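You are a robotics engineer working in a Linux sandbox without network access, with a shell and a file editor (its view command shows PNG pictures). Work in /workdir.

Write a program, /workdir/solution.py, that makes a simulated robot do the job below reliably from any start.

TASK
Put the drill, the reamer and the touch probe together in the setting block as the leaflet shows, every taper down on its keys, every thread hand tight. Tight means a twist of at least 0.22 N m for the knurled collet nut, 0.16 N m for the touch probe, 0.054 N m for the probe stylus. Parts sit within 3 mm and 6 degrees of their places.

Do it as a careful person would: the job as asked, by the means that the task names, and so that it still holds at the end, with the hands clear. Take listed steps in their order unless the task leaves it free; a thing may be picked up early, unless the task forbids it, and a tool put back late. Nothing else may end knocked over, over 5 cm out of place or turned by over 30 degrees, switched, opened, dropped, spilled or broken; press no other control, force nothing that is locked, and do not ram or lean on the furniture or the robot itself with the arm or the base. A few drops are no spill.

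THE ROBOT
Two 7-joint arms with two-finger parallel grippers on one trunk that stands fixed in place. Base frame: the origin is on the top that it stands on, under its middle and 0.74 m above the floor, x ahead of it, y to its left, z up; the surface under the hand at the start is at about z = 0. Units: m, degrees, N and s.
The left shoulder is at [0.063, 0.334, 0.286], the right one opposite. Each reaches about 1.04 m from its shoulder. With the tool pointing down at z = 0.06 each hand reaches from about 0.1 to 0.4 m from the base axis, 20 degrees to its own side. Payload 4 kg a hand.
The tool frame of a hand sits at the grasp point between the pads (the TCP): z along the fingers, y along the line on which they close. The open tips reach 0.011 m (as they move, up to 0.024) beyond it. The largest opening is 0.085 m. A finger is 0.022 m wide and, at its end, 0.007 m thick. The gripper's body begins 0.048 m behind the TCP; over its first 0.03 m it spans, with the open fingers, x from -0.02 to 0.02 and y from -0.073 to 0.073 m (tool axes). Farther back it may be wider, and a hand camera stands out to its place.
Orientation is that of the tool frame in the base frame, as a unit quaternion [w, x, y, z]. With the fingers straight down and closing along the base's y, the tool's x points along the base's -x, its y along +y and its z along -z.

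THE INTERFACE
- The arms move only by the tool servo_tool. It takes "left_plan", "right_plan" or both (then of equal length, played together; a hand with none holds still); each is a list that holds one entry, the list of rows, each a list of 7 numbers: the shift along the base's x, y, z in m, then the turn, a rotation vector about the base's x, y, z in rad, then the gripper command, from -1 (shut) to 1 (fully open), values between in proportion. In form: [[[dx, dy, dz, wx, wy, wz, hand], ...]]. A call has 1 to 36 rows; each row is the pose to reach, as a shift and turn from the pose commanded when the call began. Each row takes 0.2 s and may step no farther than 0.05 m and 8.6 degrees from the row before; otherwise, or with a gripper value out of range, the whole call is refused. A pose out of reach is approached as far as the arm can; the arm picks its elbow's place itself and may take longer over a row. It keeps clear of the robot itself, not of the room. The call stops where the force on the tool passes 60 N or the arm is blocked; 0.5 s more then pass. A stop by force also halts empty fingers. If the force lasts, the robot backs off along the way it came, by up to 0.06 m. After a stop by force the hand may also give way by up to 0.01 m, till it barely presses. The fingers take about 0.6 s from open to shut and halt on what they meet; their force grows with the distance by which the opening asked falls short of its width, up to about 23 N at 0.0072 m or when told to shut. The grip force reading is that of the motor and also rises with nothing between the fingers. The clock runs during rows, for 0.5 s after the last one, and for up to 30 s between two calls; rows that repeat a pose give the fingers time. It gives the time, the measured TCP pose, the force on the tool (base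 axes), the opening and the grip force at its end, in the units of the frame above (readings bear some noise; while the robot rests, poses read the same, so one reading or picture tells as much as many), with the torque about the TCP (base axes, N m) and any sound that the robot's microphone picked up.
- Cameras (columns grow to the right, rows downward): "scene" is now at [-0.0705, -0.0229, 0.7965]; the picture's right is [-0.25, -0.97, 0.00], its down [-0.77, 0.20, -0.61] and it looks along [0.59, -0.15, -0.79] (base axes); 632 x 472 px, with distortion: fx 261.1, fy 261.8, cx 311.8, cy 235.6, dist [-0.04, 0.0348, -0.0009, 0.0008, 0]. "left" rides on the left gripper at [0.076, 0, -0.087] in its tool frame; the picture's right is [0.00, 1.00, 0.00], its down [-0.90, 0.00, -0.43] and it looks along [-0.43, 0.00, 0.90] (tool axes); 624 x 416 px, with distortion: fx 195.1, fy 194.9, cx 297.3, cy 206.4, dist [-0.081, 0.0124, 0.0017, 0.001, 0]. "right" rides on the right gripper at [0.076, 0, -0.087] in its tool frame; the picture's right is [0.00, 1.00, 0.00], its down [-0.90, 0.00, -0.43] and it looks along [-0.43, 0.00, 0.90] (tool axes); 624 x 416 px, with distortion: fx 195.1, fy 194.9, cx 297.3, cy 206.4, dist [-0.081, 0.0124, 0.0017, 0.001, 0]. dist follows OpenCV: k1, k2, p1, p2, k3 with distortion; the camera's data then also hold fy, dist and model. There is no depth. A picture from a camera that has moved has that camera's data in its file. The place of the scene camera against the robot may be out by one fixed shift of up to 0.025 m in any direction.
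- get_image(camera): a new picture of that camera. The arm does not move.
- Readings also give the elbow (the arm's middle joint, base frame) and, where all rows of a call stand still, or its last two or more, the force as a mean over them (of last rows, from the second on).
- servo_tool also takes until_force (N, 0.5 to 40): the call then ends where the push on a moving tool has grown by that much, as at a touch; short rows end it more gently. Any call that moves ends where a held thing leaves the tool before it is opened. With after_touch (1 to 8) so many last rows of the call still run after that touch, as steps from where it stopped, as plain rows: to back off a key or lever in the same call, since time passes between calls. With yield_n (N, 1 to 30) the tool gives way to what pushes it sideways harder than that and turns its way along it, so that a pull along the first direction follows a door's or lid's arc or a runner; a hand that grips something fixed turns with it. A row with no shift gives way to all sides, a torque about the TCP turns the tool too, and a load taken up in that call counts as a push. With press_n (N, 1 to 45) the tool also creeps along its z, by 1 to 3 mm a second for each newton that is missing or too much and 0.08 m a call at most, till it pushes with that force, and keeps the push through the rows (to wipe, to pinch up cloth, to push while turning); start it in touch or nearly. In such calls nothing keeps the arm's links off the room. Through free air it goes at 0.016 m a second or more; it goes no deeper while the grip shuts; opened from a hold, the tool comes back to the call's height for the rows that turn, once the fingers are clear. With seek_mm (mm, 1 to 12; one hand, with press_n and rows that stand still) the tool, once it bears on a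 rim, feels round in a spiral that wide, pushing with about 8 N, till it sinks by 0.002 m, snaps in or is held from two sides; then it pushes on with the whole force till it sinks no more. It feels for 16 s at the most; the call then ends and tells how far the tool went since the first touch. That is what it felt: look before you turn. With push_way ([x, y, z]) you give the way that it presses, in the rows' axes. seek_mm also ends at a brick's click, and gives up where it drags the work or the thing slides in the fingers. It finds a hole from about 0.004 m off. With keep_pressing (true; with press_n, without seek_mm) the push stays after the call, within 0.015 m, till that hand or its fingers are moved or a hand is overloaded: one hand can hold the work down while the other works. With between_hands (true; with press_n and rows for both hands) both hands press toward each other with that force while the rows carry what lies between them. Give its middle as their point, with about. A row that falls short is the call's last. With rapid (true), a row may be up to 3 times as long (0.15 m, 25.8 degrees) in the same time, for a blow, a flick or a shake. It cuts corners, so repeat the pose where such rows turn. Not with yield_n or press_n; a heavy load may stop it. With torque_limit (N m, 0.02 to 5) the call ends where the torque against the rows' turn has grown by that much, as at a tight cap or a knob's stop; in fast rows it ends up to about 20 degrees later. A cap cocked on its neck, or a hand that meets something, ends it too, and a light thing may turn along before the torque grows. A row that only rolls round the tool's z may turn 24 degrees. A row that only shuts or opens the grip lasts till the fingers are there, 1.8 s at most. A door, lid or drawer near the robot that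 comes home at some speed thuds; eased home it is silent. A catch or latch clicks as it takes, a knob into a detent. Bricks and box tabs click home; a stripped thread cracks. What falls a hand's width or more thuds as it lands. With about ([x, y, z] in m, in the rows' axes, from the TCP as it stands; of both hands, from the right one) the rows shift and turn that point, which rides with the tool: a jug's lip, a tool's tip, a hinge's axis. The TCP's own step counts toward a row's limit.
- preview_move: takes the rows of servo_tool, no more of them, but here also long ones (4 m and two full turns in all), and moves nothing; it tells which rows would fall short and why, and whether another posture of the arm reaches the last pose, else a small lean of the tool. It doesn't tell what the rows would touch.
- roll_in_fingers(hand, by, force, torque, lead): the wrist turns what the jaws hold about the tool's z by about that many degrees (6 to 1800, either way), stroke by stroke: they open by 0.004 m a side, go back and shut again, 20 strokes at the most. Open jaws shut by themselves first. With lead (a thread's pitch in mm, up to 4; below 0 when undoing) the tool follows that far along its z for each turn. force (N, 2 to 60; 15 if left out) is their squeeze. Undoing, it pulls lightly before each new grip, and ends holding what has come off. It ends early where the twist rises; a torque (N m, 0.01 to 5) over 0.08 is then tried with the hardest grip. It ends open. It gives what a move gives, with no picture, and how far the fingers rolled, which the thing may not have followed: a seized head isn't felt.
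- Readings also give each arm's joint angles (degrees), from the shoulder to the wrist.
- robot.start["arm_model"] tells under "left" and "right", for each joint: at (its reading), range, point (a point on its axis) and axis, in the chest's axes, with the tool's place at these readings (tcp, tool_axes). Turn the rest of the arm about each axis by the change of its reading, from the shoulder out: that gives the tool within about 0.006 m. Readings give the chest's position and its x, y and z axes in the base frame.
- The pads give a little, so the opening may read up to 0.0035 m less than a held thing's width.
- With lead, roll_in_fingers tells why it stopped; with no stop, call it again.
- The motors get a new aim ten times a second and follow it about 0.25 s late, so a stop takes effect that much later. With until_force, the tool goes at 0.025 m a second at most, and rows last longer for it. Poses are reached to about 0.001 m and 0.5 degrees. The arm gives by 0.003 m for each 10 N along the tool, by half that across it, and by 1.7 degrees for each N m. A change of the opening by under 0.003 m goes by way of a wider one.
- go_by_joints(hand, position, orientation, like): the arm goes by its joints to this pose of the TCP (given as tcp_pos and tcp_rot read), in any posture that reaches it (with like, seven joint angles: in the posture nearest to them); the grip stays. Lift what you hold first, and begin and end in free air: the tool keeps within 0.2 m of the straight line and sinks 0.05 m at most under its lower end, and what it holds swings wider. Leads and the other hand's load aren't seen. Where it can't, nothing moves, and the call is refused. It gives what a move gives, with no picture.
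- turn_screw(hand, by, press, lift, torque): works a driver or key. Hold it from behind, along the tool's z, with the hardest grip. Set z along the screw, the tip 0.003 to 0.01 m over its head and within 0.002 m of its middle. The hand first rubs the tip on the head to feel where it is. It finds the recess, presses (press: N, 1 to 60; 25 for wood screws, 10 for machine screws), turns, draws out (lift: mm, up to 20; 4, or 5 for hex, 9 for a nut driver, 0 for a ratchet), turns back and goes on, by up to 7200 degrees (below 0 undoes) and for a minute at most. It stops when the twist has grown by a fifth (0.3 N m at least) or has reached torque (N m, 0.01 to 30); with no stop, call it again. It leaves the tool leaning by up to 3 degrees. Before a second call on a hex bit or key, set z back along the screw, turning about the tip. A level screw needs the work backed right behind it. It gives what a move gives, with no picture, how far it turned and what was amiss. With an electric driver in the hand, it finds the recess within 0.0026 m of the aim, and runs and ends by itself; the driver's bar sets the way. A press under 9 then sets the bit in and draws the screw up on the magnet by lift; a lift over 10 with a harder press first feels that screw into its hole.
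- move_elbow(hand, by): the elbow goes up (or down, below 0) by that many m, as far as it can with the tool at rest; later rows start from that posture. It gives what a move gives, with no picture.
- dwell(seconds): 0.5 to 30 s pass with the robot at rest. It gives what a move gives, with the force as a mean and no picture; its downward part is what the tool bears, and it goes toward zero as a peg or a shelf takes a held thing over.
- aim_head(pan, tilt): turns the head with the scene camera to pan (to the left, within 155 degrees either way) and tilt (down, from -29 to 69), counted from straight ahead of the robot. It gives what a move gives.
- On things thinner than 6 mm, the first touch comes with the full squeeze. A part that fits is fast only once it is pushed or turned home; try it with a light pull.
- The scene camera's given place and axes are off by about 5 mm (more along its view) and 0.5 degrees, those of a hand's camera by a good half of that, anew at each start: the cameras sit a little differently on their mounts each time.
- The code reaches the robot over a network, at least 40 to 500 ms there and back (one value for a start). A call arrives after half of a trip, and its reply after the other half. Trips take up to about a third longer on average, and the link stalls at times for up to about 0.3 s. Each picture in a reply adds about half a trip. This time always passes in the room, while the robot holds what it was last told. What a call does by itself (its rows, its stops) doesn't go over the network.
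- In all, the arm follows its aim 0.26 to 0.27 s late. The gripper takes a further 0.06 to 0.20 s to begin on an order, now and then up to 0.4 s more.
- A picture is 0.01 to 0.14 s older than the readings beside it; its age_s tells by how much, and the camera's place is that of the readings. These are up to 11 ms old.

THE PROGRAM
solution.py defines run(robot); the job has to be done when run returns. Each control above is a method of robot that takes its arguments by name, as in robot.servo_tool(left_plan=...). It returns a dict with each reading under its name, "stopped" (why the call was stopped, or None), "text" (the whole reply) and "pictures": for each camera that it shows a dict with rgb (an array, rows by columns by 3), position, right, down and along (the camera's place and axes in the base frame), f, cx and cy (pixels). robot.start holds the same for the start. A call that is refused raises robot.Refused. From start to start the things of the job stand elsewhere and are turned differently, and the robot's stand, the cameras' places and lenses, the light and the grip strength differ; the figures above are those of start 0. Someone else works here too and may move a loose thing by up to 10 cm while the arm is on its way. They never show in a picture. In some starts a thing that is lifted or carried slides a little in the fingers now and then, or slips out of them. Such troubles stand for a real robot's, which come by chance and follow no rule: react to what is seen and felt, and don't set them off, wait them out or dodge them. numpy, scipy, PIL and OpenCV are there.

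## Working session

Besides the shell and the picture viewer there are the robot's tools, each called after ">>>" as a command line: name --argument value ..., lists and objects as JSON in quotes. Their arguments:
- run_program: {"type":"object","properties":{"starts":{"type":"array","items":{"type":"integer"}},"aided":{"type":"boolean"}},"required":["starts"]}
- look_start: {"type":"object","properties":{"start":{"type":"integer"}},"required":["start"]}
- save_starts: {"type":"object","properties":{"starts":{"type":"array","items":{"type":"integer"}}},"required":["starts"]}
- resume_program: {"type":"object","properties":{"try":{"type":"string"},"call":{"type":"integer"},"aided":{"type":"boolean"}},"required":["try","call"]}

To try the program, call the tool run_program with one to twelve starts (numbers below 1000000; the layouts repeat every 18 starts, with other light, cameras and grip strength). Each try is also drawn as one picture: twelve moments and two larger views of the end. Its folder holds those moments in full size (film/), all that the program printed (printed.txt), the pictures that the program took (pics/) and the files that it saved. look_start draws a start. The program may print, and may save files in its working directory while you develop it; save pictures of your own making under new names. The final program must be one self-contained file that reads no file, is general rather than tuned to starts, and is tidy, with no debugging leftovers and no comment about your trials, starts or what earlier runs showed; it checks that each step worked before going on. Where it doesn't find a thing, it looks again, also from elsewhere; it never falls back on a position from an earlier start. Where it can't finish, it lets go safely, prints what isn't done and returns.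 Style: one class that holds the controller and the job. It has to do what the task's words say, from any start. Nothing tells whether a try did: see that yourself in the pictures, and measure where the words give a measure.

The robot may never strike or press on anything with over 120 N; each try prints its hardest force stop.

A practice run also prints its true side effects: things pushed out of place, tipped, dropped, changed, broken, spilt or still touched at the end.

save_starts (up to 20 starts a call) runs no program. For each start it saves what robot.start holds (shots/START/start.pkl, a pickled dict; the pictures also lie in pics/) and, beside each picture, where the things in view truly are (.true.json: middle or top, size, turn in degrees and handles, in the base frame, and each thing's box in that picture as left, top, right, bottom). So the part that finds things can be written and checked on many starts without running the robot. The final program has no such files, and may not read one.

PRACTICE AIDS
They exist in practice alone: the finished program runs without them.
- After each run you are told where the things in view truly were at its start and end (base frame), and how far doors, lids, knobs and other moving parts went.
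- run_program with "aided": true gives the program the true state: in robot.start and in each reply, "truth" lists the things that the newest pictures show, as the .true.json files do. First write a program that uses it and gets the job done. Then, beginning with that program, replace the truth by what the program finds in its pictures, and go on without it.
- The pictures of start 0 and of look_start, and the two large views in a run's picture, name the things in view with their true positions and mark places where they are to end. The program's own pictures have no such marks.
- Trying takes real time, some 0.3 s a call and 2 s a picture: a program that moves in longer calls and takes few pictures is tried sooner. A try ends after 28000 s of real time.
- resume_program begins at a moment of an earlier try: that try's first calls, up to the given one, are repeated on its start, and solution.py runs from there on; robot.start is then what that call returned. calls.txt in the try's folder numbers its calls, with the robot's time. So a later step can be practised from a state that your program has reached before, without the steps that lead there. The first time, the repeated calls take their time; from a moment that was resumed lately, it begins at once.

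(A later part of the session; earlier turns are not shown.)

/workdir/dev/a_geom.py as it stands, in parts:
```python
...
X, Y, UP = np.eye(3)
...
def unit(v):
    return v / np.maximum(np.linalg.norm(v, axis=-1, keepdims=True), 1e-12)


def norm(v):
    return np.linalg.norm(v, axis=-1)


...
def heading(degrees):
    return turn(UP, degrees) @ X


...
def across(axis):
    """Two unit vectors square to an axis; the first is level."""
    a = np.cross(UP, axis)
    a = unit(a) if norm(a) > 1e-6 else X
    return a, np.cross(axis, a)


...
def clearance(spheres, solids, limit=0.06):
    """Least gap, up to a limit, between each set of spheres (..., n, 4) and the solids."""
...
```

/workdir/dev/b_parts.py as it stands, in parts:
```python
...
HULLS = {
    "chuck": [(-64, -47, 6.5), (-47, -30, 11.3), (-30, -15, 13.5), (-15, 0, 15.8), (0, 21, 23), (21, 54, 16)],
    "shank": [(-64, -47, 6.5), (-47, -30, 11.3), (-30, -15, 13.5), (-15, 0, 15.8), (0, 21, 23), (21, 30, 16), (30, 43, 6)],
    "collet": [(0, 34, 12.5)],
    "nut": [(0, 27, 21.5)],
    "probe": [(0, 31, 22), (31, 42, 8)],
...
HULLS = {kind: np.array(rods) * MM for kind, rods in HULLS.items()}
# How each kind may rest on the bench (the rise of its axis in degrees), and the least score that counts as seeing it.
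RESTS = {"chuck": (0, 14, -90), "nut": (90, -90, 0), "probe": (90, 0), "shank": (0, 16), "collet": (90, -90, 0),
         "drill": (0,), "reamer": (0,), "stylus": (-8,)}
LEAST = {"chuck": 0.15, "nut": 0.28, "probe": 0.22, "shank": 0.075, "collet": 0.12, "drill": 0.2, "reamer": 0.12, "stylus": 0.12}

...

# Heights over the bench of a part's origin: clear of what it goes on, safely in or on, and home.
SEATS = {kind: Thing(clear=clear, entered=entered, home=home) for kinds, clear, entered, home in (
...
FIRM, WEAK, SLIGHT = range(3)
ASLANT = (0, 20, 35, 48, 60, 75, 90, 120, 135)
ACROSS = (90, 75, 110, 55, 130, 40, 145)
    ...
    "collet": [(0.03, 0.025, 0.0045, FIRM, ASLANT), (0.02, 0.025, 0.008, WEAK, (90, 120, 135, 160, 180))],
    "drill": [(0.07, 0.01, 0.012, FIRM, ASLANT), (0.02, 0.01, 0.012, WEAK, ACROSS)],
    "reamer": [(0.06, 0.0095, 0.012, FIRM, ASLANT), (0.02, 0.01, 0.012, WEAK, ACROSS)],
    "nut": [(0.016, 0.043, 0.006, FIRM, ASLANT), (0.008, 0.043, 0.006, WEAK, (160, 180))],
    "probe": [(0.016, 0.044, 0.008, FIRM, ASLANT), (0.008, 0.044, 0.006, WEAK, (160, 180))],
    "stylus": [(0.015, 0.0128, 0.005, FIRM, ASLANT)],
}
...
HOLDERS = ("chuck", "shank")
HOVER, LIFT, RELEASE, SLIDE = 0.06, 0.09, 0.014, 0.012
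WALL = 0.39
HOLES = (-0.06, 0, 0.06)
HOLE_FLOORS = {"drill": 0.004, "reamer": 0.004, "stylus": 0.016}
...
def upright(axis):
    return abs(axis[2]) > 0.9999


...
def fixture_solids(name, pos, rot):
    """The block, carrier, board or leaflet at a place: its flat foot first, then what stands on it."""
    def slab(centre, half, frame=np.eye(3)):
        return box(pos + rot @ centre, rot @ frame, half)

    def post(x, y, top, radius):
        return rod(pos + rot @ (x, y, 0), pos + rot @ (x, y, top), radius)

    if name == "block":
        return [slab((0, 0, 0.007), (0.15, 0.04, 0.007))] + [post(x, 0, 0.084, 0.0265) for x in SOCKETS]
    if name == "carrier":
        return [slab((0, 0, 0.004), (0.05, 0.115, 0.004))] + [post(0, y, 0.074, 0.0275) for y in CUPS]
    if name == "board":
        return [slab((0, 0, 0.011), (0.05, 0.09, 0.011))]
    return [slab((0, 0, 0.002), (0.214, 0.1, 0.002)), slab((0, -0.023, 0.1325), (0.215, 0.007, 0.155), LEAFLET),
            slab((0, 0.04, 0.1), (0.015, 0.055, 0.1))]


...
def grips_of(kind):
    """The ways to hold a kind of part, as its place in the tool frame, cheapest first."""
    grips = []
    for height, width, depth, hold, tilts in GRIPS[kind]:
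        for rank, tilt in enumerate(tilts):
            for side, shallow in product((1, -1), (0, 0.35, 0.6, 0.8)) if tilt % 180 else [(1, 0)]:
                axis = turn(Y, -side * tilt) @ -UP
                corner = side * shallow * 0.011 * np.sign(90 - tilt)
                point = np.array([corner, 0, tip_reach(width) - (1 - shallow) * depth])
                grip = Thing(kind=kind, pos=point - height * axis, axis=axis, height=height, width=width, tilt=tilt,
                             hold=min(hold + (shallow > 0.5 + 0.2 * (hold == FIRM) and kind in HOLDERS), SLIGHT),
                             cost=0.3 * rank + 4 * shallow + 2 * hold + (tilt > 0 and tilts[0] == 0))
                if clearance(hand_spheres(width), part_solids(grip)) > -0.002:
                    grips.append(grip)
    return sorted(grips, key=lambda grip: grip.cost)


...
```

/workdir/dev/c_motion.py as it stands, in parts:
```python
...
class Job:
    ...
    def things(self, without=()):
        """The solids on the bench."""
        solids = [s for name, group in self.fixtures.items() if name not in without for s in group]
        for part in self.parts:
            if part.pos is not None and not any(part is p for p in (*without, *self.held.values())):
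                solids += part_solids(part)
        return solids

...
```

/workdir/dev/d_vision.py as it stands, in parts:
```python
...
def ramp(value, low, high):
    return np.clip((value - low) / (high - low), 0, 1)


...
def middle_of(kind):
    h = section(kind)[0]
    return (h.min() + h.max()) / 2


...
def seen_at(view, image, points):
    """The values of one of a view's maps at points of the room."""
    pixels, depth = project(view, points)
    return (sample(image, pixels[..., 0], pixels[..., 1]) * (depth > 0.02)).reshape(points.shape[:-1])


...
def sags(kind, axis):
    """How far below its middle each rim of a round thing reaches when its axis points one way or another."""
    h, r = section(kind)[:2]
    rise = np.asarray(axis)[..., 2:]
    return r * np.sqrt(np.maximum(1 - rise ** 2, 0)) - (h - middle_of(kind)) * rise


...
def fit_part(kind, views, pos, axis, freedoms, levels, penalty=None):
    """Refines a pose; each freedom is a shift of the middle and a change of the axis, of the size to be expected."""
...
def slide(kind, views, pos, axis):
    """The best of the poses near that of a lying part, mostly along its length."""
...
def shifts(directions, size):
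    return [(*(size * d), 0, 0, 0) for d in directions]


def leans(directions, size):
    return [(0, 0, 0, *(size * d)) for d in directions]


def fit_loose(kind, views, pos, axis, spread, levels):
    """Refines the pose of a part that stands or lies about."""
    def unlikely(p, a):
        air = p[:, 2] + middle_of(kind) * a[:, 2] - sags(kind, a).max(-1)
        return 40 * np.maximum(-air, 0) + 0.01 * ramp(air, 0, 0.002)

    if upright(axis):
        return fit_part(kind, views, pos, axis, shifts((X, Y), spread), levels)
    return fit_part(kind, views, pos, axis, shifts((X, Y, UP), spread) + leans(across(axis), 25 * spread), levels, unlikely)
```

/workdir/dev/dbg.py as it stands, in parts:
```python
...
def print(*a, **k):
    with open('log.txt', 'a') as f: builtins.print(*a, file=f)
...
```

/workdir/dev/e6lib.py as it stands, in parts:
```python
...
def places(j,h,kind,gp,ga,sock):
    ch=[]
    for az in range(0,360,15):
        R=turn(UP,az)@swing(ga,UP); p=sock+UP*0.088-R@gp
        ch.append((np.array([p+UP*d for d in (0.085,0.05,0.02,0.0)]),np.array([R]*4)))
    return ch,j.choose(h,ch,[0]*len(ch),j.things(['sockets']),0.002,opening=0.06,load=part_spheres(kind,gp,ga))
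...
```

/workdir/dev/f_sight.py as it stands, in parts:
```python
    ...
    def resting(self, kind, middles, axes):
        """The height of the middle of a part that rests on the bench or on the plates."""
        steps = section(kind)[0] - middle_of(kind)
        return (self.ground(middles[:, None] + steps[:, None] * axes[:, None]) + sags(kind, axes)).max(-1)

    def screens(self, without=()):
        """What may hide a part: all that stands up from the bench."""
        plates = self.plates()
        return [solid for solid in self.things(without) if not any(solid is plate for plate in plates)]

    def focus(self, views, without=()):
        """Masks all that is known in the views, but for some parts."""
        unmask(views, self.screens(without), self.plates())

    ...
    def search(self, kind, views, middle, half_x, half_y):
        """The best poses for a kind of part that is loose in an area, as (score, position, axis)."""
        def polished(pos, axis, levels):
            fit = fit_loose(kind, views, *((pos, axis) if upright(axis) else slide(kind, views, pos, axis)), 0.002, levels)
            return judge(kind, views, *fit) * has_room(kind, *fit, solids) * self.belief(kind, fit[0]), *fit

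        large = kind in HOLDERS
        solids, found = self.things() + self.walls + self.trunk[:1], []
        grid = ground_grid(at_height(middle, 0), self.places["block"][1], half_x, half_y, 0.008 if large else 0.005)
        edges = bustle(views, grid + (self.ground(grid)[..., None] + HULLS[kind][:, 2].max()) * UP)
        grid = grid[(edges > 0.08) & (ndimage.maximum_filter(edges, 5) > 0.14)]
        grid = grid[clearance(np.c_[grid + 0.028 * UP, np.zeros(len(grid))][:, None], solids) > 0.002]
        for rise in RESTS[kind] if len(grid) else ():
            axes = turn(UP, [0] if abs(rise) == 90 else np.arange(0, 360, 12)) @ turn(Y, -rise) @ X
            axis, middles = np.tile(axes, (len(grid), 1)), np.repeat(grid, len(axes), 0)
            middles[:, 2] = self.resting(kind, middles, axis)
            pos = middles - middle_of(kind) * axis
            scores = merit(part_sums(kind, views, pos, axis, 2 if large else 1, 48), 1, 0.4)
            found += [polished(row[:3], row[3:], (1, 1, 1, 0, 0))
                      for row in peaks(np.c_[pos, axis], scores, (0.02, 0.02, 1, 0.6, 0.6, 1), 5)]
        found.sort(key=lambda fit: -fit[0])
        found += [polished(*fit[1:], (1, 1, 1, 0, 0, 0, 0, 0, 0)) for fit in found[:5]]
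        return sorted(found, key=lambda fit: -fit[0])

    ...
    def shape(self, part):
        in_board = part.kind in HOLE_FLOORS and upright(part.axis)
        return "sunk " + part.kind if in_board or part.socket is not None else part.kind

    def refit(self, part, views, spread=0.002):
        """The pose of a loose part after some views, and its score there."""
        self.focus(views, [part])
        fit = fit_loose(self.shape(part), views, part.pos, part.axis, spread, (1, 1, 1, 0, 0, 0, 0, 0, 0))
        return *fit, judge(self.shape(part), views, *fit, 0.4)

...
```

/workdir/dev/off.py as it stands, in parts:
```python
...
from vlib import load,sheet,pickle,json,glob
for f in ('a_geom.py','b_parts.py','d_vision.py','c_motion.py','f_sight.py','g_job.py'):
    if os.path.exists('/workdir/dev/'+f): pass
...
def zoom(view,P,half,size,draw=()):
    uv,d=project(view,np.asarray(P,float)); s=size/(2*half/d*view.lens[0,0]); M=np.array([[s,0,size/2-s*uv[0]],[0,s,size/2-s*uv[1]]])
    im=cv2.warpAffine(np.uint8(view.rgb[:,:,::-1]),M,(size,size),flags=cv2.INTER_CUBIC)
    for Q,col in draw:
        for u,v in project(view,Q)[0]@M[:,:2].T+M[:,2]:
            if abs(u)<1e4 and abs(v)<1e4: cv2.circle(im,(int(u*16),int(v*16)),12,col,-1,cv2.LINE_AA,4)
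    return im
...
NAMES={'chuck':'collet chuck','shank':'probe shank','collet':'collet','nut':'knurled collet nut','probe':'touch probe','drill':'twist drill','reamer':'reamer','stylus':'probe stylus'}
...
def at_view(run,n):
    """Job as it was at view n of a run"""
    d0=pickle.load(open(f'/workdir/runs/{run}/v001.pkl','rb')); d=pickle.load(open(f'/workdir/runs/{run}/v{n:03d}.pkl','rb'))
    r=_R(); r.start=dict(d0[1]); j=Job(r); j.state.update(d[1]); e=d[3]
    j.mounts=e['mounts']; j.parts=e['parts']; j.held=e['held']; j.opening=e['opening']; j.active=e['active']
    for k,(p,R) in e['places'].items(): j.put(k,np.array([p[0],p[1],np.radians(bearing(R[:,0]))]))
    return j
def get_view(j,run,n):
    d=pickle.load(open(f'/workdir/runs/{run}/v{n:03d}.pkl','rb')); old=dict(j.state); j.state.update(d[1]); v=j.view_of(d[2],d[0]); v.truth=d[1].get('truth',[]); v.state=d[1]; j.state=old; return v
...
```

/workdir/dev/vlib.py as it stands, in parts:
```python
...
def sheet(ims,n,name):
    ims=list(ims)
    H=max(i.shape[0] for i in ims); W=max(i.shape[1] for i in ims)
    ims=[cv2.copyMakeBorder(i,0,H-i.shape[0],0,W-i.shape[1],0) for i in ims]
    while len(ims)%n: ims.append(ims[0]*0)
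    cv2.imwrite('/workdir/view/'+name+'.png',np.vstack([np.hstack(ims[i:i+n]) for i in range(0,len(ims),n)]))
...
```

View /workdir/view/b.png

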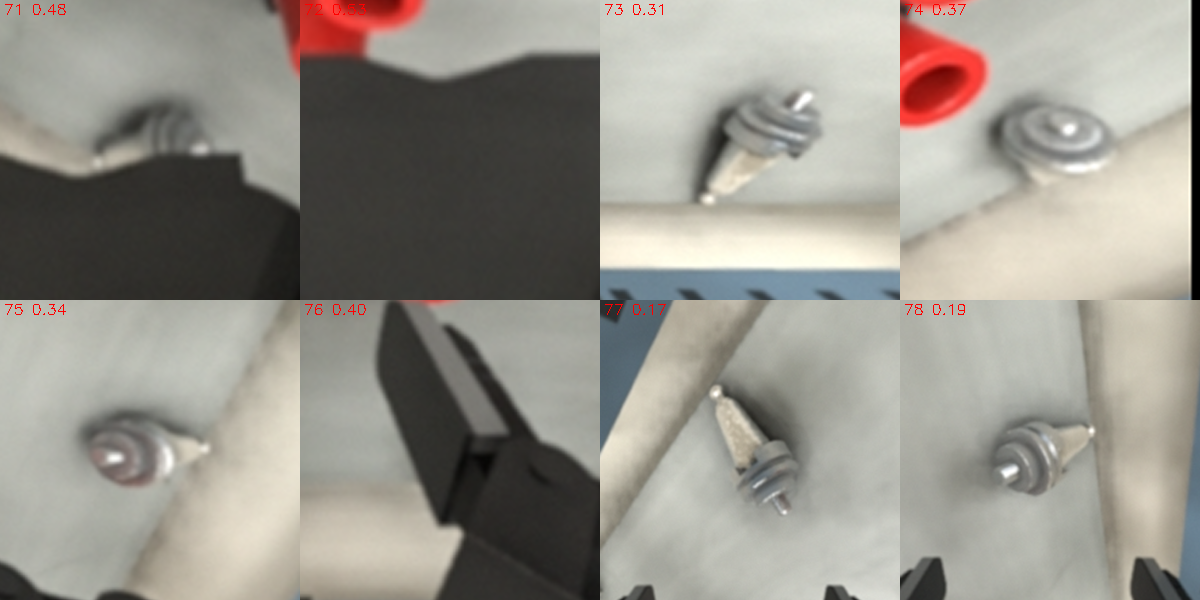

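```bash
cd /workdir/dev; cat > ed.py <<'E'
def sub(f,a,b,n=1):
    s=open(f).read(); assert s.count(a)>=1,(f,a); assert n!=1 or s.count(a)==1,(f,a,s.count(a)); open(f,'w').write(s.replace(a,b))
def between(f,a,b,new):
    s=open(f).read(); i=s.index(a); k=s.index(b,i) if b else len(s); open(f,'w').write(s[:i]+new+s[k:])
A,B,C,D,F,G='a_geom.py','b_parts.py','c_motion.py','d_vision.py','f_sight.py','g_job.py'
E
python - <<'E'
from ed import *
between(B,'RESTS = {','LEAST = {','''RESTS = {"chuck": (1, 15, -90), "nut": (90, -90, 0), "probe": (90, 0, -44), "shank": (0, 16), "collet": (90, -90, 7),
         "drill": (0, 90), "reamer": (0, 90), "stylus": (0, -8)}
''')
between(B,'# Heights over the bench','# Pitch','''# Heights over the bench of a part's origin: clear of what it goes on, surely in or on, and home; then the play it has.
SEATS = {kind: Thing(clear=clear, entered=entered, home=home, play=play) for kinds, clear, entered, home, play in (
    (("chuck", "shank"), 0.152, 0.11, 0.078, 0.004), (("collet",), 0.136, 0.121, 0.108, 0.0025),
    (("drill", "reamer"), 0.146, 0.128, 0.108, 0.0012), (("nut",), 0.203, 0.1275, 0.12, 0.0015),
    (("probe",), 0.125, 0.116, 0.108, 0.0015), (("stylus",), 0.154, 0.1486, 0.1445, 0.0008)) for kind in kinds}

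''')
sub(B,'''    "drill": [(0.07, 0.01, 0.012, FIRM, ASLANT), (0.02, 0.01, 0.012, WEAK, ACROSS)],
    "reamer": [(0.06, 0.0095, 0.012, FIRM, ASLANT), (0.02, 0.01, 0.012, WEAK, ACROSS)],
''','''    "drill": [(0.07, 0.01, 0.012, FIRM, ASLANT[:2]), (0.056, 0.01, 0.01, FIRM, ASLANT[2:]), (0.025, 0.01, 0.01, WEAK, ACROSS),
              (0.08, 0.01, 0.005, SLIGHT, ACROSS), (0.007, 0.01, 0.005, SLIGHT, ACROSS)],
    "reamer": [(0.06, 0.0095, 0.012, FIRM, ASLANT[:2]), (0.054, 0.0095, 0.01, FIRM, ASLANT[2:]), (0.025, 0.01, 0.01, WEAK, ACROSS),
               (0.069, 0.0095, 0.005, SLIGHT, ACROSS), (0.007, 0.01, 0.005, SLIGHT, ACROSS)],
''')
sub(B,'''(0.015, 0.0128, 0.005, FIRM, ASLANT)],''','''(0.015, 0.0128, 0.005, FIRM, ASLANT), (0.045, 0.005, 0.004, SLIGHT, ACROSS)],''')
sub(B,'cost=0.3 * rank + 4 * shallow + 2 * hold + (tilt > 0 and tilts[0] == 0))','cost=0.3 * rank + 4 * shallow + 2 * hold + (tilt > 0 and tilts[0] < 40))')
sub(B,'slab((0, 0, 0.007), (0.15, 0.04, 0.007))','slab((0, 0, 0.006), (0.15, 0.04, 0.006))')
sub(B,'HOVER, LIFT, RELEASE, SLIDE = 0.06, 0.09, 0.014, 0.012\n','''HOVER, LIFT, RELEASE = 0.06, 0.09, 0.014
PECKS = np.array([size * heading(angle) for size, first in ((1, 0), (1.75, 30), (2.1, 0)) for angle in range(first, 360, 60)])
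''')
between(D,'def fit_loose(',None,'''def streakiness(kind, views, pos, axis):
    """How much the look of a drill or a reamer changes along what should be its plain shank."""
    heights, angles = np.arange(0.005, 0.0415, 0.001), np.radians(np.linspace(-50, 50, 9))[:, None]
    change, seen = 0, 1e-6
    for view in views:
        side = unit(np.cross(axis, view.eye - pos))
        ring = HULLS[kind][0, 2] * (np.cos(angles) * np.cross(side, axis) + np.sin(angles) * side)
        points = pos + heights[:, None, None] * axis + ring
        tones, visible = seen_at(view, np.log(view.rgb.mean(-1) + 30), points), seen_at(view, view.open, points)
        weight = visible[4:] * visible[:-4] * norm(np.cross(axis, unit(view.eye - pos))) ** 2 / norm(view.eye - pos) ** 2
        change, seen = change + np.sum(weight * (tones[4:] - tones[:-4]) ** 2), seen + np.sum(weight)
    return np.sqrt(change / seen)
''')
sub(F,'''    def screens(self''','''    def fit_loose(self, kind, views, pos, axis, levels):
        """Refines the pose of a part that stands or lies about; it most likely rests in one of its usual ways."""
        def unlikely(p, a):
            middles = p + middle_of(kind) * a
            air, over = middles[:, 2] - sags(kind, a).max(-1), middles[:, 2] - self.resting(kind, middles, a)
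            lean = np.abs(np.degrees(np.arcsin(a[:, 2:])) - RESTS[kind]).min(-1)
            return 40 * np.maximum(-air, 0) + 0.012 * (ramp(np.minimum(air, np.abs(over)), 0, 0.002) + ramp(lean, 1, 4))

        if upright(axis):
            return fit_part(kind, views, pos, axis, shifts((X, Y), 0.002), levels)
        return fit_part(kind, views, pos, axis, shifts((X, Y, UP), 0.002) + leans(across(axis), 0.05), levels, unlikely)

    def screens(self''')
sub(F,"fit = fit_loose(kind, views, *((pos, axis) if upright(axis) else slide(kind, views, pos, axis)), 0.002, levels)","fit = self.fit_loose(kind, views, *((pos, axis) if upright(axis) else slide(kind, views, pos, axis)), levels)")
sub(F,"solids, found = self.things() + self.walls + self.trunk[:1], []","solids, found = self.things() + self.trunk[:1], []")
sub(F,'''        grid = grid[clearance(np.c_[grid + 0.028 * UP, np.zeros(len(grid))][:, None], solids) > 0.002]
''','''        grid = grid[clearance(np.c_[grid + 0.028 * UP, np.zeros(len(grid))][:, None], solids) > 0.002]
        grid = grid[(grid - self.work) @ self.places["block"][1][:, 1] < WALL]
''')
sub(F,"def refit(self, part, views, spread=0.002):","def refit(self, part, views):")
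sub(F,"fit = fit_loose(self.shape(part), views, part.pos, part.axis, spread, (1, 1, 1, 0, 0, 0, 0, 0, 0))","fit = self.fit_loose(self.shape(part), views, part.pos, part.axis, (1, 1, 1, 0, 0, 0, 0, 0, 0))")
sub(F,"in_board = part.kind in HOLE_FLOORS and upright(part.axis)","in_board = part.kind in HOLE_FLOORS and upright(part.axis) and part.pos is not None and part.pos[2] > 0.002")
E
grep -n "fit_loose" *.py | grep -v "^t[0-9]\|^e[0-9]"
cat > t26.py <<'E'
from off import *
# polarity statistic on lying tools, after a refit
for run in sys.argv[1:]:
    L=open(f'/workdir/runs/{run}/log.txt').read().split('\n'); last=None
    for i,l in enumerate(L):
        for kind in ('drill','reamer'):
            if f'observed {kind}' in l and l.endswith('/90'):
                ns=[int(x.split()[1]) for x in L[:i] if x.startswith('   view')][-2:]
                j=at_view(run,ns[1]); views=[get_view(j,run,n) for n in ns]; p=[p for p in j.parts if p.kind==kind][0]
                t=[t for v in views for t in v.truth if t['name']==NAMES[kind]]
                if not t or (last is not None and norm(np.array(t[0]['centre'])-last)<0.002): continue
                last=np.array(t[0]['centre']); j.state['truth']=t; p.pos=None; j.focus(views)
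                fits=j.search(kind,views,last,0.03,0.03)
                if not fits: print(run,ns,'none'); continue
                s,pos,ax=fits[0]; L2=2*middle_of(kind)
                a,b=streakiness(kind,views,pos,ax),streakiness(kind,views,pos+L2*ax,-ax)
                if b<a: pos,ax,a,b=pos+L2*ax,-ax,b,a
                print(run,ns,kind,round(s,2),j.miss(p,pos,ax),round(a,3),round(b,3))
                im=zoom(views[0],last,0.055,240,[((pos+np.linspace(0,.01,5)[:,None]*ax),(0,0,255))]); globals().setdefault('ims',[]).append(im)
sheet(ims,5,'a')
E
python t26.py 022_start2 022_start3 022_start4
```

```text
f_sight.py:212:    def fit_loose(self, kind, views, pos, axis, levels):
f_sight.py:240:            fit = self.fit_loose(kind, views, *((pos, axis) if upright(axis) else slide(kind, views, pos, axis)), levels)
f_sight.py:335:        fit = self.fit_loose(self.shape(part), views, part.pos, part.axis, (1, 1, 1, 0, 0, 0, 0, 0, 0))
off.py:63:    return kind,*fit_loose(kind,views,pos[i],axes[i],0.002,(1,1,0,0,0,0))
022_start2 [176, 177] drill 0.53 err [-0.3, -1.9, 0.0] tilt 90/90 0.039 0.213
022_start2 [191, 192] drill 0.49 err [2.1, -0.7, 0.4] tilt 89/90 0.034 0.198
022_start2 [245, 246] reamer 0.29 err [0.4, 4.0, 0.1] tilt 90/90 0.045 0.146
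022_start2 [353, 354] drill 0.5 err [-0.1, 0.4, 0.1] tilt 90/90 0.034 0.21
022_start2 [360, 361] reamer 0.27 err [0.5, 2.0, -0.1] tilt 93/90 0.055 0.175
022_start3 [219, 220] drill 0.5 err [0.1, -0.0, -0.0] tilt 90/90 0.029 0.2
022_start3 [231, 232] drill 0.52 err [0.2, 0.1, 0.7] tilt 91/90 0.017 0.168
022_start3 [240, 241] reamer 0.32 err [1.4, 3.9, 0.0] tilt 91/90 0.054 0.064
022_start4 [113, 114] drill 0.52 err [0.2, -0.1, 0.7] tilt 89/90 0.044 0.234
022_start4 [126, 127] drill 0.6 err [0.4, -1.3, 0.3] tilt 90/90 0.031 0.122
```

View /workdir/view/a.png

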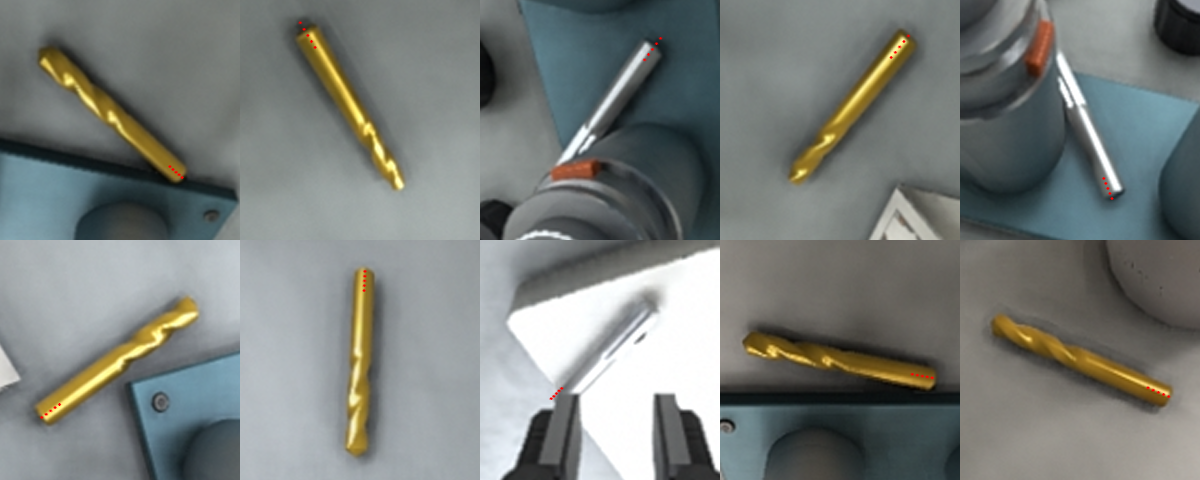

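```bash
cd /workdir/dev; ls; wc -l a_geom.py b_parts.py d_vision.py c_motion.py f_sight.py g_job.py h_run.txt; cat build.sh; cat ed.py
```

```text
a_geom.py
b_parts.py
brief.sh
build.sh
c_motion.py
cfg_drop.py
cfg_slide.py
d_vision.py
dbg.py
e1.py
e10.py
e2.py
e3.py
e4.py
e5.py
e6.py
e6lib.py
e7.py
e8.py
e9.py
ed.py
f_sight.py
fake.py
g_job.py
h_run.txt
inj.py
k1.py
k2.py
moves.py
off.py
t1.py
t10.py
t11.py
t12.py
t13.py
t14.py
t15.py
t16.py
t17.py
t18.py
t19.py
t2.py
t20.py
t21.py
t22.py
t23.py
t24.py
t25.py
t26.py
t3.py
t4.py
t5.py
t6.py
t7.py
t8.py
t9.py
vlib.py
xlib.py
   225 a_geom.py
   160 b_parts.py
   422 d_vision.py
   287 c_motion.py
   388 f_sight.py
   432 g_job.py
     4 h_run.txt
  1918 total
#!/bin/bash
cd /workdir/dev; cat a_geom.py b_parts.py d_vision.py c_motion.py f_sight.py $(ls g_job.py h_steps.py 2>/dev/null) "$@" > ../solution.py; python -c "import ast;ast.parse(open('/workdir/solution.py').read())"
def sub(f,a,b,n=1):
    s=open(f).read(); assert s.count(a)>=1,(f,a); assert n!=1 or s.count(a)==1,(f,a,s.count(a)); open(f,'w').write(s.replace(a,b))
def between(f,a,b,new):
    s=open(f).read(); i=s.index(a); k=s.index(b,i) if b else len(s); open(f,'w').write(s[:i]+new+s[k:])
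A,B,C,D,F,G='a_geom.py','b_parts.py','c_motion.py','d_vision.py','f_sight.py','g_job.py'
```

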